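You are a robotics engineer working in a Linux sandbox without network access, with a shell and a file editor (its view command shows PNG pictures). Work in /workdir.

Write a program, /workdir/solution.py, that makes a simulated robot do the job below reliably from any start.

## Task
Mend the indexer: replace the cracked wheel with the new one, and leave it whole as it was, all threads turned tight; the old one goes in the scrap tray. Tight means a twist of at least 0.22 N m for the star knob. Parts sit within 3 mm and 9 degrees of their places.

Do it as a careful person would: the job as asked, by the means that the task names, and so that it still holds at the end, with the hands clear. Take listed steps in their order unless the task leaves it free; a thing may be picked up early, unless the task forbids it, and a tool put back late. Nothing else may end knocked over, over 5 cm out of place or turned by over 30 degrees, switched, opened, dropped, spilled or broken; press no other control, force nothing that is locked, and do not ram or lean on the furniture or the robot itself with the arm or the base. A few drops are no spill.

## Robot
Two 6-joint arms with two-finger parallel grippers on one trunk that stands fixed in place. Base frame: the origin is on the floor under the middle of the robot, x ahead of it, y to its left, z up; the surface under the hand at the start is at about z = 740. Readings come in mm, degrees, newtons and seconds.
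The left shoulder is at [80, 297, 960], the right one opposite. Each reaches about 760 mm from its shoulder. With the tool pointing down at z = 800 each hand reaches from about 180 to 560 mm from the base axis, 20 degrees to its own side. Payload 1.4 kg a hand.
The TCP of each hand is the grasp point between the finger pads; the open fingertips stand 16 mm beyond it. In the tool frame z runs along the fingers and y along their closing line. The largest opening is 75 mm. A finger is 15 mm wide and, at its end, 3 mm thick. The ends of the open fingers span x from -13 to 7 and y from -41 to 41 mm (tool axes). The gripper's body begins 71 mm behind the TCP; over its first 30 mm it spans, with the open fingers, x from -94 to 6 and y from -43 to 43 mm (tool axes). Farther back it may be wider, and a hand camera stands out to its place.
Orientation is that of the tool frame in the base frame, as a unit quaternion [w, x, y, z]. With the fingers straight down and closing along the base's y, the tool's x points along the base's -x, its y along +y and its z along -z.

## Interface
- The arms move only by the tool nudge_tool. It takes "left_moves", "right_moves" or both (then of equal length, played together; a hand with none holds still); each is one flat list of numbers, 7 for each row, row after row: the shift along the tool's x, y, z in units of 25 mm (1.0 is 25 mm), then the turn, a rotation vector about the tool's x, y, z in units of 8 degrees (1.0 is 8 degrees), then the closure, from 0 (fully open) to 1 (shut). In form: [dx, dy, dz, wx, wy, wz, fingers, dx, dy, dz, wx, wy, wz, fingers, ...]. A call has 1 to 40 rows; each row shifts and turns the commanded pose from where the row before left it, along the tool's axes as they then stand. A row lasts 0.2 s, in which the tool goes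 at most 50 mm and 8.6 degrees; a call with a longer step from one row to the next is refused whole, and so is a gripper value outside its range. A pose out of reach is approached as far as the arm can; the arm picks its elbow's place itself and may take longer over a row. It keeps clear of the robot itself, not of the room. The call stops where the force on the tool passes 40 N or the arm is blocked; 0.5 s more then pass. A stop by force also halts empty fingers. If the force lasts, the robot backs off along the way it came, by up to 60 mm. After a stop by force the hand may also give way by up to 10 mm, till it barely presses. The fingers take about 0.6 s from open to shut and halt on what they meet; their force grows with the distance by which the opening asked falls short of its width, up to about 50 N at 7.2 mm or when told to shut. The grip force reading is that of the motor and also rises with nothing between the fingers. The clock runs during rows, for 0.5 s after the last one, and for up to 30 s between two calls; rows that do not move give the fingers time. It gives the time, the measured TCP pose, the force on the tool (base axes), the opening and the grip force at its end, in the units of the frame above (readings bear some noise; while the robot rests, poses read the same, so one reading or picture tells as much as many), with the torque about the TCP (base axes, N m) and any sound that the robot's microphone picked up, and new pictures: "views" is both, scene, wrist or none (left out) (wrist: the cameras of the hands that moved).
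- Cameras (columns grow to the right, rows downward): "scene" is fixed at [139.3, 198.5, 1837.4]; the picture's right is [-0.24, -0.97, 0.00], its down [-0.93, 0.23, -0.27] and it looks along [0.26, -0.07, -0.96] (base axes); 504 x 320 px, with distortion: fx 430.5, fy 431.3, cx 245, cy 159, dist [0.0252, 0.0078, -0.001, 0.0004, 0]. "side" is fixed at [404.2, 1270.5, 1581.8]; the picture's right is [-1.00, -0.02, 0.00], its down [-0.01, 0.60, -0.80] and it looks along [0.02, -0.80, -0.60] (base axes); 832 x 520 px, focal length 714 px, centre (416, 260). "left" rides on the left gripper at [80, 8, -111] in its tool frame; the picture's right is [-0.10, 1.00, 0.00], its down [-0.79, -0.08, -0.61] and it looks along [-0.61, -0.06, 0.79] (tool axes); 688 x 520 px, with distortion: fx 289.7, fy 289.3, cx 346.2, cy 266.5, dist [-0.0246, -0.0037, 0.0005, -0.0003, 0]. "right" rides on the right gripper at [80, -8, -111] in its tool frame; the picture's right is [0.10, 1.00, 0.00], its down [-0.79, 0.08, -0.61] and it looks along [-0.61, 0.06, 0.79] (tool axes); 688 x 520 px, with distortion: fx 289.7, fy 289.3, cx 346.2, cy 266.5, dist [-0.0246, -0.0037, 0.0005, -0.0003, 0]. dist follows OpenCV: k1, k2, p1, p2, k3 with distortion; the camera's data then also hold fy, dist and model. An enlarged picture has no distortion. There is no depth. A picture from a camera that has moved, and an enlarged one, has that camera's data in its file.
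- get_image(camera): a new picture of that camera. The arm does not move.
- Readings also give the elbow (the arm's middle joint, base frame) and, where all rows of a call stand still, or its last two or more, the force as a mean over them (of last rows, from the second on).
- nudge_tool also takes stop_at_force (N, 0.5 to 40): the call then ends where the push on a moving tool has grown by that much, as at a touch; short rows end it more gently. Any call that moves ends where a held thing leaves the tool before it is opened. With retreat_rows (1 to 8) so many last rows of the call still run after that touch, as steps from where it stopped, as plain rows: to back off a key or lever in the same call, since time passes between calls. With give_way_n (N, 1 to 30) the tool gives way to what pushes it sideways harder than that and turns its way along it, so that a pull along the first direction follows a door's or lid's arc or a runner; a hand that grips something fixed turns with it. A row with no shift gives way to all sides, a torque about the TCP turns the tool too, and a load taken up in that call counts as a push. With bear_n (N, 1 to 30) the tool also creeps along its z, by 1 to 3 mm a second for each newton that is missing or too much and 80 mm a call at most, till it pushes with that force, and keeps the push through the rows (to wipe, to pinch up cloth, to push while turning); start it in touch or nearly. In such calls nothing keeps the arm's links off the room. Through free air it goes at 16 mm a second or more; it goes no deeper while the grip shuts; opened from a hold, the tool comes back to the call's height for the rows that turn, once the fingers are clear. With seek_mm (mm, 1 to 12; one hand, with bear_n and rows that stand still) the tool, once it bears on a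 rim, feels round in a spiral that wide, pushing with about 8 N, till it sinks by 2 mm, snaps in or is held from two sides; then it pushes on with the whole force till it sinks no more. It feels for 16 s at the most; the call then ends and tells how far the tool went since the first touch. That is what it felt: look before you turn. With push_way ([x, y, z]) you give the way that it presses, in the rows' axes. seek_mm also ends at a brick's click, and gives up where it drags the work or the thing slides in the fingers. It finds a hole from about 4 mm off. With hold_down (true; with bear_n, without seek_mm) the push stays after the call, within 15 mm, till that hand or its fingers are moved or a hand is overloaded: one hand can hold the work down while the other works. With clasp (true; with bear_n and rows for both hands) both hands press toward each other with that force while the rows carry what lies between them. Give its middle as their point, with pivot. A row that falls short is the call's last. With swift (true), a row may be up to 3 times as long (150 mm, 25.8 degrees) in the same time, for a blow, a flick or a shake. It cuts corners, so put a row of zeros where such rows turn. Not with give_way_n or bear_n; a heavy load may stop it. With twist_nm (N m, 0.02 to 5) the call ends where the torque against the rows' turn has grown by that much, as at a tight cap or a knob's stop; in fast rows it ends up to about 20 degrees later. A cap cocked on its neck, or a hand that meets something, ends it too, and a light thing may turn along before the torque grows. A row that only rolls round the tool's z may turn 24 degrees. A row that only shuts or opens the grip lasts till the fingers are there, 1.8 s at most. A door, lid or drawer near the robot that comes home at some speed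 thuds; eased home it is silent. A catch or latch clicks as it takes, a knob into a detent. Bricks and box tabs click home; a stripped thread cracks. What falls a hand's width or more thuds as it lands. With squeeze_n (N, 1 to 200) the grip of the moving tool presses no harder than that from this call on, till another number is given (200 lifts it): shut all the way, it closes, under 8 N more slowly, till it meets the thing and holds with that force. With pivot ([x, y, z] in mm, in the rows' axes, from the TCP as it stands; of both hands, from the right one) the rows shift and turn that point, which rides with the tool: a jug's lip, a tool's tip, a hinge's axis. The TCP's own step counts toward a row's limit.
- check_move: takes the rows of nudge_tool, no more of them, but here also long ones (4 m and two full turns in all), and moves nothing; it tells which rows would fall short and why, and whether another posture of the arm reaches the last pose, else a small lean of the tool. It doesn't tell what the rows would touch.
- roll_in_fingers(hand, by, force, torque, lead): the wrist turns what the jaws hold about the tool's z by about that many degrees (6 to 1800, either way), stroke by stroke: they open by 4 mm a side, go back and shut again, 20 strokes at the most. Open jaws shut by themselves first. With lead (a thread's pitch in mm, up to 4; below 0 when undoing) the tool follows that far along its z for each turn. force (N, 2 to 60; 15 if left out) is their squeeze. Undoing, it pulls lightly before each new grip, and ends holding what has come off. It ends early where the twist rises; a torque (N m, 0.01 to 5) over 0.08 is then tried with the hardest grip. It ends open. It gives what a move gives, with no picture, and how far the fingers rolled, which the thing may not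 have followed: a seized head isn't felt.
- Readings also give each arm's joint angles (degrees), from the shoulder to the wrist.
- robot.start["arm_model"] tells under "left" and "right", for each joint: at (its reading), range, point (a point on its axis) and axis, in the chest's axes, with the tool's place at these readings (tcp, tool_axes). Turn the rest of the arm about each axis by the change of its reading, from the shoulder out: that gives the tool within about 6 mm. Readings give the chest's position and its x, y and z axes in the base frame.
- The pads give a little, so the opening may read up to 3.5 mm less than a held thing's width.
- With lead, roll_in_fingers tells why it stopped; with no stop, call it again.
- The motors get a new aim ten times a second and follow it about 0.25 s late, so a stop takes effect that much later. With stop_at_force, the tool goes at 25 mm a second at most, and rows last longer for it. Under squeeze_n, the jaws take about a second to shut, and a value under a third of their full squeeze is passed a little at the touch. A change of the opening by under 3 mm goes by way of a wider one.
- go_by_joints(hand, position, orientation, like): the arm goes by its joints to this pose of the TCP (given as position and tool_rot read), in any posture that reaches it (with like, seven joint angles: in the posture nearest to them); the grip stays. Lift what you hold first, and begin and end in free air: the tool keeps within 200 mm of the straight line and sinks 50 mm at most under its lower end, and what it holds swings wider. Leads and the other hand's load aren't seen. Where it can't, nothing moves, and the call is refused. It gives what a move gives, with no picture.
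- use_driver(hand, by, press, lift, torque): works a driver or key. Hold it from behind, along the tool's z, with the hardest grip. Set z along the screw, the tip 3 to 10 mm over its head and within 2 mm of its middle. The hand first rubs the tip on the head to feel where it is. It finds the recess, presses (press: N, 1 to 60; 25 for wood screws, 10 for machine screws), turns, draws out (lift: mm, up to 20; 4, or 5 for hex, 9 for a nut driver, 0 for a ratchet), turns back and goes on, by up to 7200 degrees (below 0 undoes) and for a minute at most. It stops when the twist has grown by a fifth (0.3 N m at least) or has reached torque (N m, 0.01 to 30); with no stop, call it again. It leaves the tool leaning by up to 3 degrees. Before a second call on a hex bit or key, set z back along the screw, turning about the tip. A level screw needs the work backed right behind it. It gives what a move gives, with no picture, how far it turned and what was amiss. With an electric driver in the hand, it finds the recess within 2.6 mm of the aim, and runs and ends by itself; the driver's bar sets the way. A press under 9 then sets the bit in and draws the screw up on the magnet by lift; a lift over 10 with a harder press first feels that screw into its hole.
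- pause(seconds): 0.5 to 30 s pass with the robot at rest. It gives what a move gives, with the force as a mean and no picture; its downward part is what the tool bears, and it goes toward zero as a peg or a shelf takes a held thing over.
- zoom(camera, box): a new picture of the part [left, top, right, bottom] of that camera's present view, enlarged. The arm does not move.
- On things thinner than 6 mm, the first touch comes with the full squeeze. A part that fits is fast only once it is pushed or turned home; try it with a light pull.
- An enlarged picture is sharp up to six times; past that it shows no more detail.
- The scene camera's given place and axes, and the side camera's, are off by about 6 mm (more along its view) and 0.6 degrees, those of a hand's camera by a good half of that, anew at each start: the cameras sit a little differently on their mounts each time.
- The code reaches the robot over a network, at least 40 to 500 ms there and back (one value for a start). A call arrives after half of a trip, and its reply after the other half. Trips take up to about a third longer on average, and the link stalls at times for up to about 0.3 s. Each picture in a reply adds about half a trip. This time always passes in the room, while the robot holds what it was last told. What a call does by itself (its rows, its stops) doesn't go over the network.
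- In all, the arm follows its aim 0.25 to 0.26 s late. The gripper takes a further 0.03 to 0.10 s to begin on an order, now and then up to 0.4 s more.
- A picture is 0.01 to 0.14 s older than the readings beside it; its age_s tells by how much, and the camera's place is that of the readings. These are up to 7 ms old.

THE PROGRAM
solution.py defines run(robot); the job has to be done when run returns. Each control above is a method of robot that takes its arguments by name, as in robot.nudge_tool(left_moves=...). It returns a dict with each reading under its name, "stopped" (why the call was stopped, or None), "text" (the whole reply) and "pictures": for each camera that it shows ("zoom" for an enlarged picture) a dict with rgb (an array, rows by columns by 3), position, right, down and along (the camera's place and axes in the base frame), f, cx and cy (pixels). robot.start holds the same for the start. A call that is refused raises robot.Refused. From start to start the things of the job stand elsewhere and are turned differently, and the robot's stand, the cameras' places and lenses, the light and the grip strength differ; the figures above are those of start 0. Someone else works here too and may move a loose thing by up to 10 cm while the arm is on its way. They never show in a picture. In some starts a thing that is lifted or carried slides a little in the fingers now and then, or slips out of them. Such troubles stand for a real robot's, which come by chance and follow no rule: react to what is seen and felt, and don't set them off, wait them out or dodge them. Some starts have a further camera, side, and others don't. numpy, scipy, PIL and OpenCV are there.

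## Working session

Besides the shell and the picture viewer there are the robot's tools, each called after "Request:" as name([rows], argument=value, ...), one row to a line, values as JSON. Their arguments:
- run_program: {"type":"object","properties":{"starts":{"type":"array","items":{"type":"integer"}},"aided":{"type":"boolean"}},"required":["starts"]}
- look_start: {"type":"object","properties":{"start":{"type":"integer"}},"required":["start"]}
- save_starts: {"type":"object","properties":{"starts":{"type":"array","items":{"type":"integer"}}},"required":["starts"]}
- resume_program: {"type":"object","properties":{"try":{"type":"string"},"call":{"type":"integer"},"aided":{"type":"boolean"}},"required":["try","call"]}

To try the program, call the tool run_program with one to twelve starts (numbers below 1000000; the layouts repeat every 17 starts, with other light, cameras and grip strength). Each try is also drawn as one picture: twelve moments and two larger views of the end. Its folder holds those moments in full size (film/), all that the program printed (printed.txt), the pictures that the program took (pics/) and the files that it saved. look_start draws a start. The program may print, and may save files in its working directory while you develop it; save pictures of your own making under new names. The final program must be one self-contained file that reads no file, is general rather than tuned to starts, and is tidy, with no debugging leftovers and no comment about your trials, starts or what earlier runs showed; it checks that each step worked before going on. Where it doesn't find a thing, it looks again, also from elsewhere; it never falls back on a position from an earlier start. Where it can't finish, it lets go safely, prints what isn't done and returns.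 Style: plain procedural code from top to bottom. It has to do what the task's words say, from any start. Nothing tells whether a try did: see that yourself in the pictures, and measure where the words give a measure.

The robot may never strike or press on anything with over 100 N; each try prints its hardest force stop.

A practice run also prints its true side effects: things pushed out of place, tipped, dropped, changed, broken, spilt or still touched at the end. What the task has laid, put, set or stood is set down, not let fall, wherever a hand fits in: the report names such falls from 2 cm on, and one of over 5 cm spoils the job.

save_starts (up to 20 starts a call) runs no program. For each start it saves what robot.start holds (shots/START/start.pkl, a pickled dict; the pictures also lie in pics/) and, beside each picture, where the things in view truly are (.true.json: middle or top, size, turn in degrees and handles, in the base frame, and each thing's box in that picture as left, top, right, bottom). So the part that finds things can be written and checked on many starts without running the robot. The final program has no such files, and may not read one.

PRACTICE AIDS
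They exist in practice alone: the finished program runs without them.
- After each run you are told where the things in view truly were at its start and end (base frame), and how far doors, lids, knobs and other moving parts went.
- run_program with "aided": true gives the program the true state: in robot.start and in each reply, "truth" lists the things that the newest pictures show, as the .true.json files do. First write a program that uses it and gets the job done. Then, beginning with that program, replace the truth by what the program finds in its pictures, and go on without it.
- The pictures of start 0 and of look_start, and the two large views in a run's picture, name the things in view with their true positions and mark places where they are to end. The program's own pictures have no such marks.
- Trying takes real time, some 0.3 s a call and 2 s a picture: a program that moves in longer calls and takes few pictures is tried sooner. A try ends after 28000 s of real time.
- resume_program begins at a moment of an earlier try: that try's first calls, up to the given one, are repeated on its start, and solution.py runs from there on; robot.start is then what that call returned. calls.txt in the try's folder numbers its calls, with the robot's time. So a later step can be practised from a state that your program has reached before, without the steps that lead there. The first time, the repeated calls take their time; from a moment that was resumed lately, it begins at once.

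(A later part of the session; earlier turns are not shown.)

```bash
cd /workdir && cat src/h_job.py; cat dev/hooks.py dev/full.py dev/mk.sh dev/resume.sh dev/lg.py dev/ed.py
```

```text
# ---------------------------------------------------------------- the knob

PITCH = 1.25
THREAD = 8.0  # the knob rests on the start of the thread this far over its seat
TWIST = 0.45  # N m, with a margin over the 0.22 asked for
UNDO, DO_UP = 1, -1


def knob_height(bench, hand):
    return placed(hand, bench.knob)[2, 3] - TABLE - bench.knob.seat


def on_knob(bench, height, yaw, lean):
    """Tool pose that holds the knob at a height over its seat."""
    place = bench.base.pose[:3, 3] + [0, 0, bench.knob.seat + height + bench.knob.grip + lean / 16]
    return pointing_down(place, yaw, lean)


def wrist_range(bench, hand, lean):
    """The widest run of directions that the tool can face on the knob."""
    runs, run = [(0, 0)], []
    for yaw in bearing_of(hand, bench.base.pose[:2, 3]) + spaced(112, 8):
        run = [*run, yaw] if room_at(hand, on_knob(bench, THREAD + 8, yaw, lean)) > 2.5 else []
        runs += [(run[0], run[-1])] if run else []
    return max(runs, key=np.ptp)


def swing(bench, hand, yaw, lean, height, rate, **options):
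    """Turn the tool about the shaft until it faces yaw; a gripped knob is followed along its thread."""
    bearing = bearing_of(hand, bench.base.pose[:2, 3])
    start = bearing + wrap(facing(tool_pose(hand)) - bearing)
    lead = PITCH / 360 if hand.load else 0
    goals = [on_knob(bench, height + lead * (at - start), at, lean) for at in np.linspace(start, yaw, 9)[1:]]
    return move(hand, *goals, turn=rate, free=hand.load is None, **options)


def grip_knob(bench, hand, start, lean, way):
    """Bring the open hand round to near the direction start, and grip the knob across two hollows."""
    knob = bench.knob
    if off_shaft(bench, tool_pose(hand)) > 10 or tool_pose(hand)[2, 3] > CLEAR - 15:
        go_over(hand, on_knob(bench, 0, start + 30 * way, lean))
        set_gap(hand, knob.width + OPENING)
        scan(hand, photograph(hand), [knob], grid([0], [0], np.arange(-8, 9, 2), [0], [0], spaced(30, 5)), 1.5)
        look(bench, hand, knob, SEATED * [1, 1, 1, 1, 1, 4])
        move(hand, on_knob(bench, knob_height(bench, hand), start + 30 * way, lean), step=8)
    for attempt in range(3):
        yaw = start + way * ((way * (yaw_of(knob.pose) - start) + 6) % 60 - 6)
        if attempt and abs(wrap(facing(tool_pose(hand)) - yaw_of(knob.pose), 60)) < 6:
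            break
        swing(bench, hand, yaw, lean, knob_height(bench, hand), 20)
        knob.pose = upright(*bench.base.pose[:2, 3], knob.pose[2, 3], yaw_of(knob.pose))
        look(bench, hand, knob, SEATED * [1, 1, 1, 1, 1, 2])
        if not recognised(knob):
            raise Trouble("the knob is not seen between the fingers")
    height = knob_height(bench, hand)
    settle(hand, on_knob(bench, height, facing(tool_pose(hand)), lean), 2.5, 2.0, 2)
    grasp(hand, knob)
    return height


def stroke_plan(bench, hand, way):
    """The lean of the tool, and the directions that it faces at the start and the end of a stroke."""
    lean = max(LEANS, key=lambda lean: min(np.ptp(wrist_range(bench, hand, lean)), 240) - 6 * lean)
    return (lean, *wrist_range(bench, hand, lean)[::way])


def unscrew(bench, hand):
    """Turn the knob, stroke by stroke, until a light pull takes it off."""
    lean, start, end = stroke_plan(bench, hand, UNDO)
    for _ in range(30):
        height = grip_knob(bench, hand, start, lean, UNDO)
        swing(bench, hand, end, lean, height + 0.5, 18)
        if height > THREAD - 2.2:
            before = tool_pose(hand)
            move(hand, raised(before, 8), step=5, free=False)
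            if tool_pose(hand)[2, 3] - before[2, 3] > 3:
                return lift(bench, hand, bench.knob)
        let_go(hand)
    raise Trouble("the knob does not come off")


def start_thread(bench, hand):
    """Set the knob on the stud, turn it back a little and then forward, so that the thread takes."""
    knob = bench.knob
    thread_on(bench, hand, knob.seat + THREAD)
    lean = 180 - tilt_of(knob.pose)
    end, start = wrist_range(bench, hand, lean)
    swing(bench, hand, start, lean, THREAD - 1.5, 12)
    swing(bench, hand, end, lean, THREAD - 3, 12)
    let_go(hand)


def tighten(bench):
    """Turn the knob down, stroke by stroke, until it resists on its seat."""
    hand = bench.left
    lean, start, end = stroke_plan(bench, hand, DO_UP)
    for _ in range(30):
        height = grip_knob(bench, hand, start, lean, DO_UP)
        reply = swing(bench, hand, end, lean, height - 1.5, 4 if height < 2 else 14, twist_nm=TWIST)
        let_go(hand)
        if reply["stopped"] and height < 2:
            return rise(hand)
    raise Trouble("the knob does not get tight")


# ---------------------------------------------------------------- the job

TRIES = 6


def take_over(bench, hand):
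    """Clear the way for a hand."""
    stand_by(bench.left if hand is bench.right else bench.right)
    wake(bench, hand)


def take_off(bench, part):
    hand = bench.left
    if part.lost:
        find(bench, hand, part)
    if not part.held and part is bench.knob and off_shaft(bench, part.pose) < 3:
        unscrew(bench, hand)
    elif not part.held:
        pick(bench, hand, part)
    park(bench, hand)


def places_in_tray(bench, hand, in_tool):
    """Poses for the cracked wheel in the middle of the scrap tray, or a little nearer to the hand's stand."""
    middle = bench.tray.pose[:2, 3]
    return [(cost + nearer / 5, goal) for nearer in (0, 16)
            for cost, goal in any_turn(hand, (*middle - nearer * heading(bearing_of(hand, middle)), TABLE + 4), in_tool)]


def lay_in_tray(bench, hand):
    wheel, tray = hand.load, bench.tray
    for attempt in range(5):
        goal = best_placing(bench, hand, wheel, wheel.pose, places_in_tray(bench, hand, wheel.pose))[1]
        if goal is None:
            raise Trouble(f"the {hand.name} hand does not reach into the scrap tray")
        aimed = tray.pose
        go_over(hand, goal @ inv(wheel.pose))
        find(bench, hand, tray)
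        if norm(difference(tray.pose, aimed)[:2]) < 12 and norm(difference(goal, placed(hand, wheel))[:2]) < 70:
            return set_down(bench, hand, frame(tray.pose[:3, 3] - aimed[:3, 3]) @ goal)
    raise Trouble("the scrap tray does not stay in one place")


def scrap(bench):
    """Take the cracked wheel to the scrap tray with a hand that reaches both, else by way of the table."""
    wheel, tray, left, right = bench.cracked, bench.tray, bench.left, bench.right
    if tray.pose is None:
        take_over(bench, right)
        find(bench, right, tray)
    able = [hand for hand in (left, right) if hand.load] or [
        hand for hand in (left, right) if plan_grip(bench, hand, wheel, partial(places_in_tray, bench, hand))]
    hand = able[0] if able else right
    if not able:
        take_over(bench, left)
        pick(bench, left, wheel)
        park(bench, left, 3 * np.maximum(norm(CELLS - right.points[0, :2], axis=-1), 420))
    if not hand.load:
        take_over(bench, hand)
        pick(bench, hand, wheel, partial(places_in_tray, bench, hand))
    lay_in_tray(bench, hand)
    if abs(carry(inv(tray.pose), wheel.pose[:3, 3])[:2]).max() > 45 or wheel.pose[2, 3] > TABLE + 12:
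        raise Trouble("the cracked wheel does not lie in the scrap tray")
    take_over(bench, left)


def put_on(bench, part):
    hand = bench.left
    if part.lost:
        find(bench, hand, part)
    if part.held or part.pose is None or not is_seated(bench, part):
        if not part.held:
            pick(bench, hand, part, partial(seatings, bench, hand, part))
        if part is bench.knob:
            start_thread(bench, hand)
        else:
            thread_on(bench, hand, part.seat)
            let_go(hand)
            move(hand, raised(tool_pose(hand), 20), step=8)
            look(bench, hand, part, SEATED)
            if not is_seated(bench, part):
                raise Trouble(f"the {part.name} is not on its seat")
    bench.stack.append(part)


def get_ready(bench):
    stand_by(bench.right)
    find_indexer(bench)
    survey(bench)


def recover(bench):
    """After trouble: free the fingers, take both hands up, and put down a load that is held badly."""
    for hand in (bench.left, bench.right):
        if hand.load is bench.knob and off_shaft(bench, placed(hand, bench.knob)) < 8 and knob_height(bench, hand) < 9:
            let_go(hand)
        if not hand.load and hand.gap < 20:
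            set_gap(hand, 50)
        rise(hand)
        if hand.load:
            park(bench, hand)


def plan_job(bench):
    return [("finding the indexer", get_ready),
            *[(f"taking off the {part.name}", partial(take_off, part=part)) for part in bench.kept[::-1]],
            ("scrapping the cracked wheel", scrap),
            *[(f"putting on the {part.name}", partial(put_on, part=part)) for part in [bench.new, *bench.kept]],
            ("tightening the knob", tighten)]


def keep_trying(bench, step):
    for attempt in range(TRIES):
        try:
            if attempt:
                recover(bench)
            step(bench)
            return True
        except (Trouble, bench.left.robot.Refused) as trouble:
            print("Trouble:", trouble)
    return False


def run(robot):
    bench = make_bench(robot)
    steps = plan_job(bench)
    while steps and keep_trying(bench, steps[0][1]):
        del steps[0]
    keep_trying(bench, recover)
    print("Not done: " + ", ".join(name for name, _ in steps) if steps else "The indexer is mended.")
# ======== development hooks
import pickle, time as _time, sys as _sys, traceback as _tb, io as _io
from PIL import Image as _Image
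np.set_printoptions(precision=2,suppress=True,linewidth=220)
TRIES=2; _TR={}; _B=[None]; _fit=fit; _N=[0]; _R=[None]; KEEP_PKL=True
def log(*a):
    with open('log.txt','a') as f: print(*a,file=f)
def _overlay(hand,picture,things):
    im=picture['rgb'].copy(); poses=in_camera(hand,things)
    for k in range(len(things)):
        e=visible_edges(picture,things,poses,k)
        if len(e)<4: continue
        uv,n=pixels_and_normals(picture,poses[k],e); d,g=nearest_edge(picture,uv,n,3)
        for q,a,b in zip(uv,d,g): cv2.circle(im,tuple(int(t) for t in np.round(q*8)),8,(0,255,0) if abs(a)<1.2 and b>2.5 else (255,0,0),-1,cv2.LINE_AA,3)
    cs,_=cv2.findContours(picture['covered'],cv2.RETR_LIST,cv2.CHAIN_APPROX_SIMPLE); cv2.drawContours(im,cs,-1,(255,255,0),1)
    return im
def _who():
    f=_sys._getframe(2); out=[]
    while f and len(out)<4:
        n=f.f_code.co_name
        if n in('keep_trying','run'): break
        if n not in('send','follow','g','<listcomp>','wrapped'): out.append(n)
        f=f.f_back
    return '<'.join(out)
def _err(hand,t):
    n={'washer':'clamp washer','spacer':'wheel spacer','indexer':'indexer base'}.get(getattr(t,'name',0),getattr(t,'name',0))
    if n not in _TR or 'indexer base' not in _TR or _TR[n][0]<hand.robot.n-2 or _B[0].base.pose is None: return ''
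    T=_TR[n][1]; P=placed(hand,t)
    if n!='indexer base': P=tpose(_TR['indexer base'][1])@inv(_B[0].base.pose)@P
    return f"ERR {(carry(P,[0,0,t.shape.height/2])-T['centre']).round(1)} {wrap(yaw_of(P)-T['yaw'],t.shape.period) if t.shape.period else 0:.1f} true tilt {T['tilt']}"
def fit(hand,pictures,things,*a,**k):
    pre=[t.pose for t in things]; cal0=hand.calibration.copy(); d0=hand.doubt; T0=tool_pose(hand)
    _fit(hand,pictures,things,*a,**k); _N[0]+=1; t0=things[0]
    log(f'  fit{_N[0]} {_who()} dT',difference(tool_pose(hand),T0),' '.join(f'{getattr(t,"name","fingers")[:5]}:{t.match:.2f}/{t.seen}' for t in things if t.seen or t is t0),p6(placed(hand,t0)),*(['in',t0.pose[:3,3]] if t0.held else []),_err(hand,t0))
    _Image.fromarray(np.hstack([cv2.resize(_overlay(hand,p,things),(688,520)) for p in pictures])).save(f'fit{_N[0]:03d}.jpg',quality=80)
    if KEEP_PKL: pickle.dump(dict(hand={k:v for k,v in vars(hand).items() if k not in('robot','reply','load')},cal0=cal0,doubt0=d0,reading={k:v for k,v in hand.reply.items() if k!='pictures'},
        pictures=[{**{k:v for k,v in p.items() if k not in('tones','covered','rgb','tints')},'png':cv2.imencode('.jpg',p['rgb'],[1,97,cv2.IMWRITE_JPEG_SAMPLING_FACTOR,cv2.IMWRITE_JPEG_SAMPLING_FACTOR_444])[1]} for p in pictures],
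        things=[dict(name=getattr(t,'name','fingers'),pre=p,pose=t.pose,held=t.held,spread=t.spread,match=t.match) for t,p in zip(things,pre)]),open(f'fit{_N[0]:03d}.pkl','wb'))
def p6(T): return np.r_[T[:3,3],yaw_of(T),tilt_of(T)]
def truth(r): return {t['name']:t for t in r['truth'] if 'centre' in t}
def tpose(t): return upright(t['centre'][0],t['centre'][1],t['foot_top_z'][0],t['yaw'])
def extra(r): return [l for l in r['text'].split('\n') if l.strip() and not l.startswith(('left_','right_','chest','time_s','left joints','right joints'))]
_send=send
def send(hand,aims,**o):
    try: return _send(hand,aims,**o)
    finally:
        r=hand.reply;h=hand.name;T=tool_pose(hand)
        log(f'c{hand.robot.n} t={r["time_s"]} {h[0]} {_who()}',T[:3,3].round(1),f'yaw {facing(T):.0f} lean {180-tilt_of(T):.1f} F',r[h+'_ft_force'],'Tz',r[h+'_ft_torque'][2],'gap',hand.gap,r['stopped'] or '',*[x for x in extra(r) if not r['stopped'] or r['stopped'] not in x])
_sightings=sightings
def sightings(hand,picture,thing,level,near,span):
    f=_sightings(hand,picture,thing,level,near,span); log('  sightings',thing.name,level,*[f'{s:.2f}@{p[:2,3].round()}' for s,p in f]); return f
class Counted:
    def __init__(s,robot,n=0): s._r=robot; s.n=n; s.start=robot.start; s.Refused=robot.Refused
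    def __getattr__(s,k):
        f=getattr(s._r,k)
        def g(**kw):
            s.n+=1; r=f(**kw)
            if r.get('truth') and r.get('pictures'): _TR.update({t['name']:(s.n,t) for t in r['truth'] if 'centre' in t})
            return r
        return g
_CONST=['BASE','WHEEL','SPACER','CAM','WASHER','KNOB','TRAY','PURPLE','RED','GREEN','BRASS','TAN','WHITE','GREY','BLACK']
class _P(pickle.Pickler):
    def persistent_id(s,o):
        if isinstance(o,Counted): return 'robot'
        for c in _CONST:
            if o is globals()[c]: return c
def save_state(bench,k):
    R=bench.left.robot
    with open(f'state{k}.pkl','wb') as f: _P(f).dump((R.n,_N[0],R.start,bench))
    log('STATE',k,'call',R.n)
def load_state(robot,path):
    R=Counted(robot)
    class U(pickle.Unpickler):
        def persistent_load(s,i): return R if i=='robot' else globals()[i]
    R.n,_N[0],R.start,bench=U(open(path,'rb')).load()
    for h in (bench.left,bench.right): vars(h).setdefault('refused',[])
    return bench
def snap(tag,hand,picture,**more):
    pickle.dump(dict(hand={k:v for k,v in vars(hand).items() if k not in('robot','reply','load')},reading={k:v for k,v in hand.reply.items() if k!='pictures'},things=[],
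        pictures=[{**{k:v for k,v in picture.items() if k not in('tones','covered','rgb','tints')},'png':cv2.imencode('.png',picture['rgb'])[1]}],**more),open(f'{tag}.pkl','wb'))
_Tinit=Trouble.__init__
def _ti(s,*a): log('TROUBLE',*a); Exception.__init__(s,*a)
Trouble.__init__=_ti
def dev_run(bench,first=0,last=99):
    steps=plan_job(bench); _B[0]=bench
    for k,(name,step) in enumerate(steps):
        if k<first: continue
        save_state(bench,k)
        if k>last: print('stopped before',name); return
        log('=====',name,'cpu',round(_time.process_time()))
        if not keep_trying(bench,step): print('FAILED',name); break
    else: print('done',bench.left.reply['time_s'])
    save_state(bench,'end'); keep_trying(bench,recover)
def run(robot): dev_run(make_bench(Counted(robot)))
#!/bin/bash
cd /workdir; cat src/[a-z]_*.py dev/hooks.py "$@" > solution.py; python3 -m py_compile solution.py
#!/bin/bash
# resume.sh run k [last] [extra files]
cd /workdir
echo "def run(robot): dev_run(load_state(robot,'/workdir/runs/$1/state$2.pkl'),$2,${3:-99})" > /tmp/res.py
dev/mk.sh /tmp/res.py "${@:4}"; grep "STATE $2 " runs/$1/log.txt
import sys,re
# lg.py run from to [filter]
f=sys.argv[1]; a=int(sys.argv[2]); b=int(sys.argv[3]); pat=sys.argv[4] if len(sys.argv)>4 else ''
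for i,l in enumerate(open(f'/workdir/runs/{f}/log.txt'),1):
    if a<=i<=b and re.search(pat,l):
        l=re.sub(r' +',' ',l.rstrip()); l=re.sub(r'\[ ','[',l)
        l=re.sub(r'(\w+<\w+)(<\w+)+',r'\1',l); l=re.sub(r'dT \[(\S+) (\S+) (\S+) [^\]]*\]',r'dT \1 \2 \3',l)
        l=re.sub(r'(\d\.\d)\d',r'\1',l) if False else l
        l=re.sub(r' (crack|pocke|timin|washe|space|new w):\S+(?=.*:)','',l) if False else l
        print(i,l.replace(' true tilt',' tt')[:230])
def sub(p,*pairs):
    p='/workdir/'+p; s=open(p).read()
    for a,b in pairs:
        assert s.count(a)==1,(p,a,s.count(a)); s=s.replace(a,b)
    open(p,'w').write(s)
def redo(p,start,end,text):
    p='/workdir/'+p; s=open(p).read(); a=s.index(start); b=s.index(end,a+1) if end else len(s)
    open(p,'w').write(s[:a]+text+s[b:])
```

```bash
cd /workdir && ls runs && cat runs/016_start0/printed.txt && python3 dev/lg.py 016_start0 205 330
```

```text
002_start16
003_start2
004_start0
005_start0
006_start0
006_start13
006_start5
007_start0
007_start5
008_start0
009_start0
010_start0
011_start17
011_start18
011_start19
011_start20
011_start21
011_start22
011_start23
011_start24
011_start25
012_start26
012_start27
012_start28
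012_start29
012_start30
012_start31
012_start32
012_start33
013_start0
013_start13
014_start0
015_start0
016_start0
Trouble: the timing cam is not seen well in the hand
Trouble: the fingers missed the washer
Trouble: the star knob slipped out of the left hand
Trouble: the indexer is not seen where it should be
FAILED putting on the star knob
Trouble: the left hand falls short of [505. 290. 919.]
205  fit116 look<check_load dT 0.03 0.01 0.01 timin:0.58/100 index:0.84/166 new w:0.70/74 pocke:0.92/244 [426.46 162.77 896.96 -103.09 0.09] in [0.44 -0.09 15.61] ERR [0.7 -1.1 -0. ] -0.7 tt 1
206 c511 t=770.3 l move<settle [425.3 163.1 892.8] yaw -13 lean 0.4 F [1.4, -0.1, 1.8] Tz 0.0 gap 47.6
207 c512 t=771.5 l move<settle [425.2 163.2 893.7] yaw -13 lean 0.4 F [-4.1, 2.0, -2.4] Tz 0.08 gap 47.6
208 c513 t=772.6 l move<settle [425.4 162.6 893.7] yaw -13 lean 0.3 F [2.0, -1.2, -0.4] Tz 0.04 gap 47.6
209  fit117 look<check_load dT -0.27 0.42 -0.86 timin:0.57/98 index:0.82/150 new w:0.71/75 pocke:0.90/224 [424.45 163.16 877.33 -103.19 0.25] in [0.53 -0.05 15.5 ] ERR [0.7 -0.7 0.3] -0.8 tt 1
210  fit118 look<check_load dT 0.02 0.01 -0.07 timin:0.41/71 index:0.80/154 new w:0.69/73 pocke:0.89/227 [425.05 162.98 878.06 -103.21 25.07] in [-0.07 -0.11 14.69] ERR [-0.8 -0.3 0.6] -0.8 tt 1
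211 c516 t=776.9 l move<settle [424. 162.3 893.6] yaw -13 lean 0.6 F [-4.4, 1.9, -2.6] Tz 0.0 gap 47.6
212 c517 t=778.0 l move<settle [427.8 162.8 895.6] yaw -13 lean 0.2 F [-4.6, 1.3, -2.9] Tz 0.03 gap 47.6
213 c518 t=779.2 l move<settle [425.9 161.7 894.5] yaw -13 lean 0.2 F [2.6, -0.8, 0.9] Tz 0.0 gap 47.6
214  fit119 look<check_load dT 0.12 0.06 0.04 timin:0.57/99 index:0.91/157 new w:0.64/68 pocke:0.89/231 [425.4 161.92 879.09 -103.27 0.3 ] in [0.57 -0. 15.45] ERR [0.6 -0.9 0.1] 0.1 tt 0
215  fit120 look<check_load dT 0.01 0.02 -0. timin:0.45/77 index:0.83/149 new w:0.65/69 pocke:0.89/226 [424.14 162.31 884.51 -103.07 24.72] in [1.91 0.07 10.04] ERR [-2.7 0. 5. ] 0.3 tt 0
216 c521 t=784.4 l move<slide_down [427.2 162.4 881.7] yaw -13 lean 0.3 F [-0.5, -0.3, 2.0] Tz 0.04 gap 47.6
217  fit121 look<check_load dT -0.18 -0.72 0.37 timin:0.56/97 index:0.76/143 new w:0.67/71 pocke:0.86/231 [426.47 161.75 866.66 -103.25 0.52] in [0.6 -0.02 15.43] ERR [0.6 -0.1 -0.3] 0.1 tt 0
218  fit122 look<check_load dT -0.03 -0.01 0.07 timin:0.57/98 index:0.77/144 new w:0.66/70 pocke:0.87/232 [426.43 161.74 866.73 -103.25 0.53] in [0.6 -0.02 15.42] ERR [0.6 -0.1 -0.3] 0.1 tt 0
219 c524 t=789.6 l move<slide_down [426.2 162. 856.3] yaw -13 lean 0.1 F [0.0, 0.3, 1.5] Tz 0.0 gap 47.6
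220  fit123 look<check_load dT -0.04 -0.18 0.08 timin:0.61/103 index:0.83/152 new w:0.73/80 pocke:0.86/195 [425.58 161.91 840.76 -103.05 0.33] in [0.55 -0.01 15.64] ERR [0.8 0.1 -0.2] 0.3 tt 0
221  fit124 look<check_load dT 0.01 0.01 0.01 timin:0.62/104 index:0.83/152 new w:0.74/81 pocke:0.87/195 [425.6 161.91 840.76 -103.05 0.32] in [0.54 -0.02 15.66] ERR [0.8 0.1 -0.2] 0.3 tt 0
222 c527 t=793.6 l move<slide_down [426.1 161.8 855.5] yaw -13 lean 0.1 F [3.7, -2.1, 2.9] Tz 0.01 gap 47.6
223  fit125 look<check_load dT -0.14 -0.04 -0.23 timin:0.62/105 index:0.82/156 new w:0.78/87 pocke:0.86/195 [425.48 161.89 839.57 -103.14 0.34] in [0.52 -0.01 15.69] ERR [0.7 0. -0.4] 0.2 tt 0
224  fit126 look<check_load dT 0.01 0.01 -0.04 timin:0.62/104 index:0.81/155 new w:0.78/87 pocke:0.86/196 [425.48 161.9 839.55 -103.14 0.33] in [0.53 -0.01 15.68] ERR [0.7 0. -0.5] 0.2 tt 0
225 c530 t=797.5 l let_go<put_on [425.9 161.8 855.5] yaw -13 lean 0.1 F [3.0, -1.1, 1.2] Tz 0.01 gap 47.6
226 c531 t=798.8 l set_gap<let_go [425.9 161.8 855.6] yaw -13 lean 0.1 F [1.9, -1.4, -0.5] Tz -0.03 gap 66.1
227 c532 t=800.4 l move<put_on [424.2 162.2 872.4] yaw -13 lean 0.4 F [0.0, -0.1, -2.0] Tz -0.04 gap 66.1
228  fit127 look<put_on dT 0.26 -0.07 -0.78 timin:0.71/139 index:0.77/135 new w:0.77/92 pocke:0.81/210 [425.2 161.9 840.04 -103.25 0.29] ERR [0.4 -0.9 0. ] 0.1 tt 0
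229  fit128 look<put_on dT 0.05 0.01 -0.1 timin:0.71/139 index:0.80/140 new w:0.74/91 pocke:0.82/211 [425.25 161.91 839.93 -103.24 0.3 ] ERR [0.5 -0.9 -0.1] 0.1 tt 0
230 STATE 11 call 534
231 ===== putting on the washer cpu 60
232 c535 t=804.9 l move<rise [424.1 163. 914.4] yaw -13 lean 0.1 F [-1.1, -0.5, -1.5] Tz -0.01 gap 66.1
233 c536 t=807.4 l travel<go_over [376. 342.4 912.8] yaw -14 lean 0.3 F [5.3, -0.6, 0.2] Tz 0.02 gap 66.1
234 c537 t=808.7 l set_gap<pick [377. 342.8 912.5] yaw -15 lean 0.4 F [5.3, -0.6, 1.5] Tz 0.08 gap 54.6
235 c538 t=811.1 l move<pick [380.2 341. 798.3] yaw -15 lean 0.4 F [0.8, 1.8, 1.6] Tz 0.04 gap 50.7
236  fit129 look<pick dT 0.07 0.04 0.03 washe:0.01/1 [378.11 340.49 739.81 -104.86 0.01] ERR [-44.7 179.2 -110.2] 0.0 tt 0
237  fit130 look<pick dT -0.03 -0.06 -0.01 washe:0.02/3 [377.08 350.74 739.89 -104.86 0.01] ERR [-45.6 189.4 -110.1] 0.0 tt 0
238  sightings washer 742.0 0.41@[468. 321.] 0.12@[456. 332.] 0.10@[420. 131.]
239  sightings washer 848.0 0.35@[421. 160.] 0.18@[408. 179.] 0.07@[353. 223.]
240  sightings washer 784.0 0.30@[389. 49.] 0.10@[353. 164.] 0.10@[384. 65.]
241  sightings washer 753.0 0.09@[414. 148.] 0.08@[433. 160.] 0.07@[372. 106.]
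242  sightings washer 850.0 0.33@[417. 168.] 0.18@[404. 186.] 0.07@[351. 228.]
243  fit131 look<sight dT 0.09 0.01 0.14 washe:0.29/43 [468.54 320.94 741.41 0. 0.01] ERR [45.5 158.6 -108.6] 0.0 tt 0
244  fit132 look<sight dT 0.02 0.05 0.14 washe:0.25/36 [467.15 324.23 741.19 0. 0.01] ERR [44.1 161.9 -108.8] 0.0 tt 0
245  fit133 look<sight dT 0.24 -0.1 -0. washe:0.32/47 [464.67 322.71 745.41 -0.06 6.3 ] ERR [41.2 160.4 -104.6] 0.0 tt 0
246  fit134 look<sight dT 0.1 -0. -0.05 washe:0.29/42 [464.1 325.06 746.66 0.13 6.92] ERR [40.7 163. -103.4] 0.0 tt 0
247 c546 t=819.0 l move<rise [380.5 341.1 913.5] yaw -15 lean 0.3 F [-0.1, 0.2, -2.3] Tz -0.04 gap 50.7
248 c547 t=821.0 l travel<go_over [377.1 350.2 938.3] yaw 9 lean 0.1 F [0.7, -0.8, -3.1] Tz -0.05 gap 50.7
249  sightings washer 742.0 0.43@[505. 73.] 0.40@[466. 325.] 0.38@[484. 58.]
250  sightings washer 848.0 1.12@[423. 163.] 0.29@[388. 99.] 0.20@[438. 172.]
251  sightings washer 784.0 0.47@[470. 107.] 0.36@[456. 99.] 0.13@[456. 115.]
252  sightings washer 753.0 0.43@[497. 83.] 0.38@[478. 71.] 0.19@[481. 91.]
253  sightings washer 850.0 1.11@[422. 165.] 0.28@[387. 102.] 0.20@[437. 173.]
254  fit135 look<sight dT -1.29 1.75 1.67 washe:0.95/127 index:0.88/126 new w:0.81/70 pocke:0.95/213 timin:0.92/129 [424.86 161.22 850.16 -0. 0.01] ERR [0.1 -0.6 0.2] 0.0 tt 0
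255 c551 t=826.9 l travel<go_over [424.3 159.9 916.6] yaw 15 lean 0.1 F [-7.2, 2.9, -1.0] Tz -0.03 gap 50.7
256 c552 t=827.9 l set_gap<pick [424.3 159.9 916.7] yaw 15 lean 0.1 F [-5.7, 2.3, -1.7] Tz -0.05 gap 50.7
257 c553 t=829.0 l move<pick [426.3 161.1 907.3] yaw 15 lean 0.3 F [-0.1, -0.2, 2.7] Tz -0.02 gap 50.7
258  fit136 look<pick dT -1.02 -0.38 -0.26 washe:0.96/130 index:0.87/137 new w:0.74/68 pocke:0.88/224 timin:0.90/123 [424.73 161.23 850.4 0. 0.02] ERR [-0. -0.6 0.4] 0.0 tt 0
259 c556 t=832.4 l move<pick [424.2 161. 885.3] yaw 15 lean 0.3 F [-0.6, -0.1, 1.0] Tz 0.03 gap 50.7
260 c557 t=834.0 l move<pick [425.6 160.8 871. ] yaw 15 lean 0.4 F [-0.4, -0.4, 1.9] Tz 0.0 gap 50.7
261  fit137 look<pick dT -0.31 0.08 0.12 washe:0.90/123 index:0.87/118 new w:0.76/66 pocke:0.89/194 timin:0.96/125 [424.64 161.26 850.21 -0. 0.06] ERR [-0.1 -0.6 0.2] 0.0 tt 0
262 c560 t=837.1 l move<settle [423. 161.8 863. ] yaw 15 lean 0.6 F [-1.7, 0.4, 1.0] Tz 0.04 gap 50.7
263 c561 t=838.3 l move<settle [425. 161.2 864.9] yaw 15 lean 0.1 F [4.5, -0.9, -0.1] Tz 0.01 gap 50.7
264 c562 t=839.7 l set_gap<grasp [427.2 164.8 865. ] yaw 15 lean 1.1 F [3.7, -1.3, 0.2] Tz 0.04 gap 38.2
265 c563 t=840.9 l set_gap<grasp [427.2 164.4 865.1] yaw 15 lean 0.9 F [4.7, -0.8, 0.4] Tz 0.03 gap 50.0
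266 TROUBLE the fingers missed the washer
267 c564 t=842.4 l move<rise [428.5 165. 914.2] yaw 15 lean 1.1 F [-1.4, -0.1, -2.4] Tz 0.04 gap 50.0
268 STATE 12 call 564
269 ===== putting on the star knob cpu 69
270 c565 t=844.9 l travel<go_over [458.5 334.7 914.6] yaw 0 lean 0.1 F [-8.6, -0.8, -2.0] Tz 0.04 gap 50.0
271 c566 t=846.0 l set_gap<pick [459. 334.6 914.9] yaw 0 lean 0.2 F [-7.8, -0.9, -1.9] Tz 0.08 gap 56.1
272 c567 t=848.4 l move<pick [461.4 333.4 799.7] yaw -0 lean 0.2 F [0.7, 0.4, 1.7] Tz 0.03 gap 56.1
273  fit138 look<pick dT 0.03 0.19 -0.02 star :0.26/57 [461.95 330.09 740.25 -178.18 0.02] ERR [2. 0.9 -0.3] 4.2 tt 0
274  fit139 look<pick dT 0.01 -0.05 -0.12 star :0.96/211 [460.32 326.57 740.43 176.97 0.02] ERR [0.3 -2.7 -0.1] -0.7 tt 0
275 c570 t=851.4 l move<pick [459.4 328.2 779.9] yaw -3 lean 0.1 F [0.5, 0.8, 2.0] Tz 0.06 gap 56.1
276 c571 t=853.0 l move<pick [461.6 326.4 764.6] yaw -3 lean 0.1 F [-0.3, -0.4, 2.2] Tz -0.04 gap 56.1
277  fit140 look<pick dT 0.04 0.09 0.08 star :0.91/198 [460.35 326.55 740.37 177.02 0.35] ERR [0.4 -2.7 -0.1] -0.6 tt 0
278 c574 t=855.1 l move<settle [460.9 326.8 759.9] yaw -3 lean 0.1 F [-0.3, 0.1, 1.4] Tz -0.01 gap 56.1
279 c575 t=857.2 l set_gap<grasp [460.5 326.5 757.5] yaw -3 lean 0.1 F [0.4, 0.2, 2.2] Tz -0.03 gap 39.9
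280 c576 t=861.9 l move<rise [460.6 325.7 909.8] yaw -3 lean 0.6 F [0.5, -0.4, -3.8] Tz -0.02 gap 39.9
281  fit141 look<check_load dT 0. -0. 0. star :0.89/161 [460.75 325.57 893.04 176.99 0.44] in [-0.37 -0.18 16.8 ] ERR [0.8 -2.6 0.5] -0.6 tt 1
282 c579 t=865.2 l travel<go_over [424.1 159.2 913.7] yaw -15 lean 0.4 F [7.2, -3.3, 1.4] Tz -0.07 gap 39.9
283  fit142 look<check_load dT 1.11 -0.56 -1.37 star :0.87/157 index:0.87/132 new w:0.73/77 pocke:0.84/166 timin:0.51/53 washe:0.89/93 [424.32 160.41 895.5 164.89 0.22] in [-0.37 -0.19 16.8 ] ERR [0.5 -1.4 -0. ] -0.7 tt 0
284 c582 t=869.0 l move<settle [424. 162.1 894.6] yaw -15 lean 0.6 F [0.7, -1.3, 1.7] Tz 0.01 gap 39.9
285 c583 t=870.2 l move<settle [425.3 161.5 896. ] yaw -15 lean 0.7 F [-4.9, 1.3, -1.9] Tz 0.02 gap 39.9
286 c584 t=871.4 l move<settle [424.7 162. 897. ] yaw -15 lean 0.5 F [-7.3, 2.1, -1.9] Tz 0.02 gap 39.9
287  fit143 look<check_load dT -0.3 0.22 0.42 star :0.85/153 index:0.78/125 new w:0.72/76 pocke:0.87/173 timin:0.64/70 washe:0.93/80 [425.75 160.27 880.58 164.81 0.08] in [-0.31 -0.25 16.82] ERR [1. -0.5 -0.9] 0.2 tt 0
288 c587 t=874.9 l move<settle [424.3 162.4 892.6] yaw -15 lean 0.8 F [6.7, -3.3, 0.4] Tz 0.01 gap 39.9
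289 c588 t=876.0 l move<settle [423.8 162.1 894.9] yaw -15 lean 0.8 F [-0.4, 0.6, -3.8] Tz -0.07 gap 39.9
290 c589 t=877.2 l move<settle [423.9 161.6 894.4] yaw -15 lean 0.6 F [-1.7, -0.3, -0.7] Tz -0.02 gap 39.9
291  fit144 look<check_load dT -0.33 0.36 -0.27 star :0.85/153 index:0.82/138 new w:0.68/73 pocke:0.85/167 timin:0.61/66 washe:0.97/68 [423.78 161.78 877.35 164.84 0.2 ] in [-0.29 -0.29 16.82] ERR [1. -1. -0.2] 0.2 tt 0
292 c592 t=880.3 l move<settle [425.3 161.9 895.4] yaw -15 lean 0.7 F [-3.5, 1.4, -0.9] Tz -0.03 gap 39.9
293 c593 t=881.5 l move<settle [424. 162.4 893.8] yaw -15 lean 0.7 F [3.1, -1.3, 0.7] Tz -0.04 gap 39.9
294 c594 t=882.7 l move<settle [423.7 161.8 894. ] yaw -15 lean 0.9 F [-2.0, 0.2, -1.5] Tz -0.05 gap 39.9
295  fit145 look<check_load dT -0.14 -0.05 0.12 star :0.87/156 index:0.84/142 new w:0.66/71 pocke:0.84/164 timin:0.56/61 washe:0.96/67 [423.77 161.61 877.3 164.65 0.25] in [-0.28 -0.29 16.81] ERR [1. -1.2 -0.2] -1.0 tt 0
296 c597 t=885.8 l move<settle [424. 162.2 894.2] yaw -15 lean 0.6 F [0.2, 0.0, -0.2] Tz -0.07 gap 39.9
297 c598 t=886.9 l move<settle [423.8 162.2 894.4] yaw -15 lean 0.8 F [-2.0, 1.8, -1.5] Tz -0.01 gap 39.9
298 c599 t=888.1 l move<settle [424.3 162.2 894.4] yaw -15 lean 0.6 F [0.7, -0.4, 0.0] Tz -0.04 gap 39.9
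299  fit146 look<check_load dT -0.26 -0.16 -0.06 star :0.86/155 index:0.90/149 new w:0.64/68 pocke:0.87/171 timin:0.61/67 washe:1.00/72 [424.34 161.84 877.56 164.78 0.05] in [-0.3 -0.28 16.82] ERR [0.6 -1. -0.9] -0.8 tt 0
300 c602 t=892.6 l move<slide_down [425.1 160.6 882.3] yaw -15 lean 0.6 F [-0.3, 0.4, 2.3] Tz -0.03 gap 39.9
301  fit147 look<check_load dT 0.27 0.44 0.53 star :0.86/154 index:0.83/139 new w:0.71/76 pocke:0.88/172 timin:0.62/63 washe:0.82/56 [425.55 160.98 866.23 165. 0.16] in [-0.17 -0.2 16.59] ERR [0.8 -0.9 -0.3] -0.6 tt 0
302 TROUBLE the star knob slipped out of the left hand
303 c605 t=898.5 l move<swing [422.4 184.5 881.7] yaw 92 lean 5.8 F [5.1, 3.3, 0.2] Tz -0.05 gap 6.7
304 c606 t=899.8 l set_gap<recover [426.4 166.1 884.2] yaw 92 lean 1.9 F [3.2, -1.3, -0.7] Tz -0.01 gap 50.1
305 c607 t=901.2 l move<rise [430.7 165.6 919.6] yaw 92 lean 2.4 F [-0.5, -0.8, -1.9] Tz 0.01 gap 50.1
306  sightings star knob 742.0 0.57@[410. 95.] 0.45@[437. 205.] 0.40@[662. 225.]
307  sightings star knob 848.0 0.73@[426. 170.] 0.30@[539. 77.] 0.25@[425. 92.]
308  sightings star knob 784.0 0.51@[414. 123.] 0.39@[408. 97.] 0.38@[437. 177.]
309  sightings star knob 753.0 0.53@[411. 95.] 0.43@[437. 200.] 0.38@[412. 131.]
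310  sightings star knob 858.0 0.92@[426. 165.] 0.29@[542. 74.] 0.26@[414. 100.]
311  fit148 look<sight dT -0.24 0.25 1.36 star :0.87/196 index:0.87/160 new w:0.81/88 pocke:0.80/195 timin:0.51/52 washe:0.76/38 [424.72 161.96 864.52 16.1 0.02] ERR [-0.1 0.1 -1. ] 0.5 tt 0
312 c611 t=910.6 l travel<go_over [422.9 162.6 911.8] yaw 76 lean 0.5 F [-6.3, 1.1, -2.1] Tz 0.05 gap 50.1
313 c612 t=911.8 l set_gap<pick [422.3 162.4 912.2] yaw 76 lean 0.6 F [-5.5, 0.9, -1.1] Tz -0.01 gap 56.1
314 c613 t=912.9 l move<pick [423.3 162.1 913. ] yaw 76 lean 0.4 F [-2.5, 0.1, -2.5] Tz 0.0 gap 56.1
315  fit149 look<pick dT 0.16 -0.68 -0.46 star :0.91/199 index:0.87/163 new w:0.77/98 pocke:0.82/212 timin:0.75/80 washe:0.79/41 [424.93 161.95 864.67 15.97 0.05] ERR [0.1 0.1 -0.8] 0.3 tt 0
316 c616 t=916.3 l move<pick [425.4 162.2 903.6] yaw 76 lean 0.2 F [-0.4, -0.9, 1.9] Tz 0.0 gap 56.1
317 c617 t=917.9 l move<pick [425. 162.4 887.3] yaw 76 lean 0.2 F [0.1, -0.1, 2.2] Tz 0.01 gap 56.1
318  fit150 look<pick dT 0.59 -0.43 0.46 star :0.88/192 index:0.93/154 new w:0.82/98 pocke:0.86/197 timin:0.67/72 washe:0.90/52 [424.83 161.9 864.63 15.99 0.09] ERR [0.1 0.1 -0.9] 0.4 tt 0
319 c620 t=921.1 l move<settle [424.1 162.2 884. ] yaw 76 lean 0.2 F [0.7, 0.1, 1.8] Tz -0.02 gap 56.1
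320 c621 t=923.0 l set_gap<grasp [424.9 161.9 883.8] yaw 76 lean 0.2 F [-0.6, 0.1, 3.1] Tz 0.06 gap 40.0
321 c622 t=924.8 l move<rise [420.4 168. 888.2] yaw 76 lean 2.3 F [-7.2, 0.2, -21.2] Tz -0.01 gap 40.0
322 c623 t=926.4 l move<rise [415.8 176.9 894.2] yaw 76 lean 5.9 F [-7.8, 2.1, -23.0] Tz 0.01 gap 40.0
323 c624 t=927.9 l move<rise [417.2 182.9 904.8] yaw 76 lean 7.9 F [-7.7, 1.3, -24.0] Tz 0.02 gap 40.0
324  fit151 look<check_load dT 0.14 -0.01 -0.07 star :0.85/155 index:0.14/24 new w:0.07/6 pocke:0.22/44 timin:0.31/35 washe:0.23/30 [408.78 192.62 885.01 16.43 5.5 ] in [0.75 -0.18 19.83] ERR [-18.6 35.5 9.5] -1.2 tt 5
325 TROUBLE the indexer is not seen where it should be
326 STATE end call 626
327 c627 t=931.5 l move<rise [411.2 194.2 911.4] yaw 76 lean 9.0 F [-8.1, 2.0, -23.3] Tz 0.01 gap 40.0
328 c628 t=935.8 l travel<go_over [318.4 319.4 907.9] yaw -0 lean 2.9 F [8.7, -1.5, -19.8] Tz 0.05 gap 40.0
329 c630 t=940.0 l travel<go_over [507.1 294.3 894.6] yaw 29 lean 2.7 F [-14.5, 0.8, -20.5] Tz -0.08 gap 40.0
330 c632 t=942.6 l move<rise [512. 295.4 895.8] yaw 29 lean 2.9 F [-15.0, 0.6, -21.8] Tz 0.0 gap 40.0
```

```bash
cd /workdir && grep -n "=====\|TROUBLE\|STATE" runs/013_start0/log.txt runs/016_start0/log.txt; grep -n "washe" runs/013_start0/log.txt | tail -22 | cut -c1-260
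```

```text
runs/013_start0/log.txt:1:STATE 0 call 0
runs/013_start0/log.txt:2:===== finding the indexer cpu 1
runs/013_start0/log.txt:33:STATE 1 call 21
runs/013_start0/log.txt:34:===== taking off the star knob cpu 19
runs/013_start0/log.txt:148:STATE 2 call 162
runs/013_start0/log.txt:149:===== taking off the washer cpu 57
runs/013_start0/log.txt:175:STATE 3 call 193
runs/013_start0/log.txt:176:===== taking off the timing cam cpu 62
runs/013_start0/log.txt:199:STATE 4 call 221
runs/013_start0/log.txt:200:===== taking off the pocket wheel cpu 66
runs/013_start0/log.txt:222:STATE 5 call 248
runs/013_start0/log.txt:223:===== taking off the spacer cpu 70
runs/013_start0/log.txt:246:STATE 6 call 276
runs/013_start0/log.txt:247:===== scrapping the cracked wheel cpu 74
runs/013_start0/log.txt:368:TROUBLE the scrap tray was not found
runs/013_start0/log.txt:505:TROUBLE the scrap tray was not found
runs/013_start0/log.txt:638:TROUBLE the scrap tray was not found
runs/013_start0/log.txt:765:TROUBLE the scrap tray was not found
runs/013_start0/log.txt:804:TROUBLE the scrap tray does not stay in one place
runs/013_start0/log.txt:931:TROUBLE the scrap tray was not found
runs/013_start0/log.txt:932:STATE end call 987
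runs/016_start0/log.txt:1:STATE 6 call 276
runs/016_start0/log.txt:2:===== scrapping the cracked wheel cpu 1
runs/016_start0/log.txt:30:STATE 7 call 308
runs/016_start0/log.txt:31:===== putting on the new wheel cpu 11
runs/016_start0/log.txt:67:STATE 8 call 354
runs/016_start0/log.txt:68:===== putting on the spacer cpu 17
runs/016_start0/log.txt:100:STATE 9 call 394
runs/016_start0/log.txt:101:===== putting on the pocket wheel cpu 25
runs/016_start0/log.txt:152:STATE 10 call 458
runs/016_start0/log.txt:153:===== putting on the timing cam cpu 36
runs/016_start0/log.txt:172:TROUBLE the timing cam is not seen well in the hand
runs/016_start0/log.txt:230:STATE 11 call 534
runs/016_start0/log.txt:231:===== putting on the washer cpu 60
runs/016_start0/log.txt:266:TROUBLE the fingers missed the washer
runs/016_start0/log.txt:268:STATE 12 call 564
runs/016_start0/log.txt:269:===== putting on the star knob cpu 69
runs/016_start0/log.txt:302:TROUBLE the star knob slipped out of the left hand
runs/016_start0/log.txt:325:TROUBLE the indexer is not seen where it should be
runs/016_start0/log.txt:326:STATE end call 626
runs/016_start0/log.txt:331:TROUBLE the left hand falls short of [505. 290. 919.]
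80:  fit18 look<grip_knob<unscrew<take_off dT [ 1.15 -0.21  0.3  -0.08 -0.24 -0.24] star :0.74/162 index:0.80/129 crack:0.68/69 pocke:0.66/128 timin:0.73/74 washe:0.54/27 [425.29 161.4  860.82  82.52   0.07] ERR [ 0.5 -0.4  0.3] -0.1 true tilt 0
81:  fit19 look<grip_knob<unscrew<take_off dT [-0.01  0.01  0.   -0.01 -0.01 -0.01] star :0.73/158 index:0.81/131 crack:0.70/71 pocke:0.67/129 timin:0.70/74 washe:0.62/30 [425.29 161.42 860.84  82.37   0.1 ] ERR [ 0.5 -0.4  0.3] -0.3 true tilt 0
83:  fit20 look<grip_knob<unscrew<take_off dT [-1.59  0.16 -0.52  0.09  0.21  0.02] star :0.90/196 index:0.60/83 crack:0.78/84 pocke:0.88/170 timin:0.99/107 washe:0.80/35 [424.8  161.46 860.44  81.82   0.16] ERR [-0.  -0.4 -0.1] -0.8 true tilt 0
89:  fit21 look<grip_knob<unscrew<take_off dT [ 0.43  0.31  0.59  0.1  -0.12  0.26] star :0.90/196 index:0.86/143 crack:0.78/80 pocke:0.87/169 timin:0.92/94 washe:0.73/38 [424.82 161.57 861.36 -96.82   0.12] ERR [ 0.  -0.3 -0.1] -0.4 true tilt 0
91:  fit22 look<grip_knob<unscrew<take_off dT [-0.28 -0.11 -0.28  0.01  0.08  0.06] star :0.90/196 index:0.74/100 crack:0.82/85 pocke:0.89/169 timin:0.97/107 washe:0.79/41 [424.7  161.5  861.23 -97.17   0.24] ERR [-0.1 -0.3 -0.3] -0.8 true tilt 0
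97:  fit23 look<grip_knob<unscrew<take_off dT [ 0.38 -0.01  0.07 -0.09 -0.14 -0.21] star :0.77/168 index:0.81/130 crack:0.69/72 pocke:0.68/132 timin:0.76/81 washe:0.81/42 [424.97 161.55 862.07  77.42   0.1 ] ERR [ 0.2 -0.3 -0.4] -0.2 true tilt 0
99:  fit24 look<grip_knob<unscrew<take_off dT [-0.02 -0.24 -0.13 -0.03  0.12  0.06] star :0.89/193 index:0.83/111 crack:0.79/85 pocke:0.85/159 timin:0.93/102 washe:0.69/37 [424.66 161.54 861.91  76.87   0.26] ERR [-0.1 -0.3 -0.6] -0.8 true tilt 0
105:  fit25 look<grip_knob<unscrew<take_off dT [ 0.31  0.04  0.05 -0.   -0.05 -0.06] star :0.88/191 index:0.82/130 crack:0.79/82 pocke:0.86/166 timin:0.92/97 washe:0.81/42 [ 424.77  161.61  862.64 -100.69    0.15] ERR [-0.  -0.2  0.1] -0.3 true tilt 0
107:  fit26 look<grip_knob<unscrew<take_off dT [-0.81  0.25 -0.19  0.08  0.16  0.1 ] star :0.90/197 index:0.82/109 crack:0.82/87 pocke:0.88/170 timin:0.94/101 washe:0.70/38 [ 424.72  161.56  862.4  -101.1     0.15] ERR [-0.1 -0.3 -0.1] -0.7 true tilt 0
113:  fit27 look<grip_knob<unscrew<take_off dT [ 1.02 -0.    0.38 -0.13 -0.22 -0.  ] star :0.86/188 index:0.78/126 crack:0.75/80 pocke:0.80/152 timin:0.86/91 washe:0.75/42 [424.86 161.61 863.22  78.99   0.14] ERR [ 0.1 -0.2 -0.3] -0.6 true tilt 0
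115:  fit28 look<grip_knob<unscrew<take_off dT [-1.35  0.02 -0.72  0.1   0.25  0.07] star :0.90/197 index:0.79/106 crack:0.78/81 pocke:0.87/168 timin:0.94/101 washe:0.77/43 [424.7  161.59 862.82  78.31   0.13] ERR [-0.1 -0.2 -0.7] -1.3 true tilt 0
121:  fit29 look<grip_knob<unscrew<take_off dT [ 0.86  0.07  0.84  0.01 -0.17 -0.22] star :0.88/195 index:0.83/132 crack:0.75/79 pocke:0.80/155 timin:0.88/93 washe:0.70/39 [ 424.74  161.65  863.94 -105.95    0.11] ERR [-0.1 -0.2 -0.6] 0.4 true tilt 0
123:  fit30 look<grip_knob<unscrew<take_off dT [ 0.15 -0.02 -0.16 -0.02  0.03  0.02] star :0.85/186 index:0.82/120 crack:0.77/80 pocke:0.80/161 timin:0.92/96 washe:0.71/40 [ 424.78  161.63  863.88 -106.81    0.14] ERR [-0.  -0.2 -0.6] -0.4 true tilt 0
130:  fit31 look<grip_knob<unscrew<take_off dT [-0.03 -0.02  0.24  0.01 -0.06  0.1 ] star :0.92/200 index:0.81/133 crack:0.77/83 pocke:0.84/162 timin:0.91/96 washe:0.83/48 [424.86 161.73 864.62  78.21   0.15] ERR [ 0.1 -0.1  0.1] -0.4 true tilt 0
132:  fit32 look<grip_knob<unscrew<take_off dT [-0.31 -0.08 -0.22  0.02  0.09  0.08] star :0.90/196 index:0.80/103 crack:0.80/84 pocke:0.89/168 timin:0.90/101 washe:0.82/46 [424.73 161.65 864.41  77.92   0.16] ERR [-0.1 -0.2 -0.1] -0.7 true tilt 0
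137:  fit33 look<check_load<lift<unscrew dT [ 0.41  0.17  0.23 -0.22 -0.01  0.49] star :0.91/162 index:0.77/126 crack:0.78/80 pocke:0.81/157 timin:0.92/94 washe:0.90/94 [428.13 161.01 895.08 -89.43   0.12] in [-1.6  -0.05 19.24] ERR [ 0.4  0.2 -0.4] -0.1 true 
149:===== taking off the washer cpu 57
154:  fit36 look<pick<take_off dT [-0.31  0.8   0.7   0.02 -0.06  0.08] washe:0.94/128 index:0.86/144 crack:0.80/83 pocke:0.87/226 timin:0.95/124 [ 424.76  161.82  850.21 -103.38    0.09] ERR [-0.   0.   0.2] 0.0 true tilt 0
157:  fit37 look<pick<take_off dT [ 0.02 -0.11  0.48 -0.03 -0.02 -0.01] washe:0.94/128 index:0.94/148 crack:0.87/86 pocke:0.88/188 timin:0.96/120 [ 424.72  161.8   850.01 -103.38    0.06] ERR [-0.1 -0.   0. ] 0.0 true tilt 0
164:  fit38 look<check_load<lift<pick dT [-0.04 -0.23 -1.52  0.02  0.18  0.01] washe:0.95/103 index:0.82/154 crack:0.78/81 pocke:0.85/181 timin:0.97/147 [ 421.47  163.08  896.27 -103.26    0.71] in [ 0.43 -0.08 15.23] ERR [-0.2 -0.7  0.3] 0.0 true tilt 1
167:  fit39 look<set_down<park<take_off dT [ 0. -0.  0. -0.  0. -0.] washe:0.93/100 [ 377.66  340.04  758.76 -105.09    0.54] in [ 0.47 -0.05 15.24] ERR [-2.1 -1.3 -1.2] 0.0 true tilt 0
174:  fit40 look<set_down<park<take_off dT [ 0.09 -0.    0.07 -0.01 -0.02  0.  ] washe:0.93/132 [ 378.62  341.05  739.87 -104.86    0.01] ERR [-1.2 -0.3 -0.1] 0.0 true tilt 0
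```

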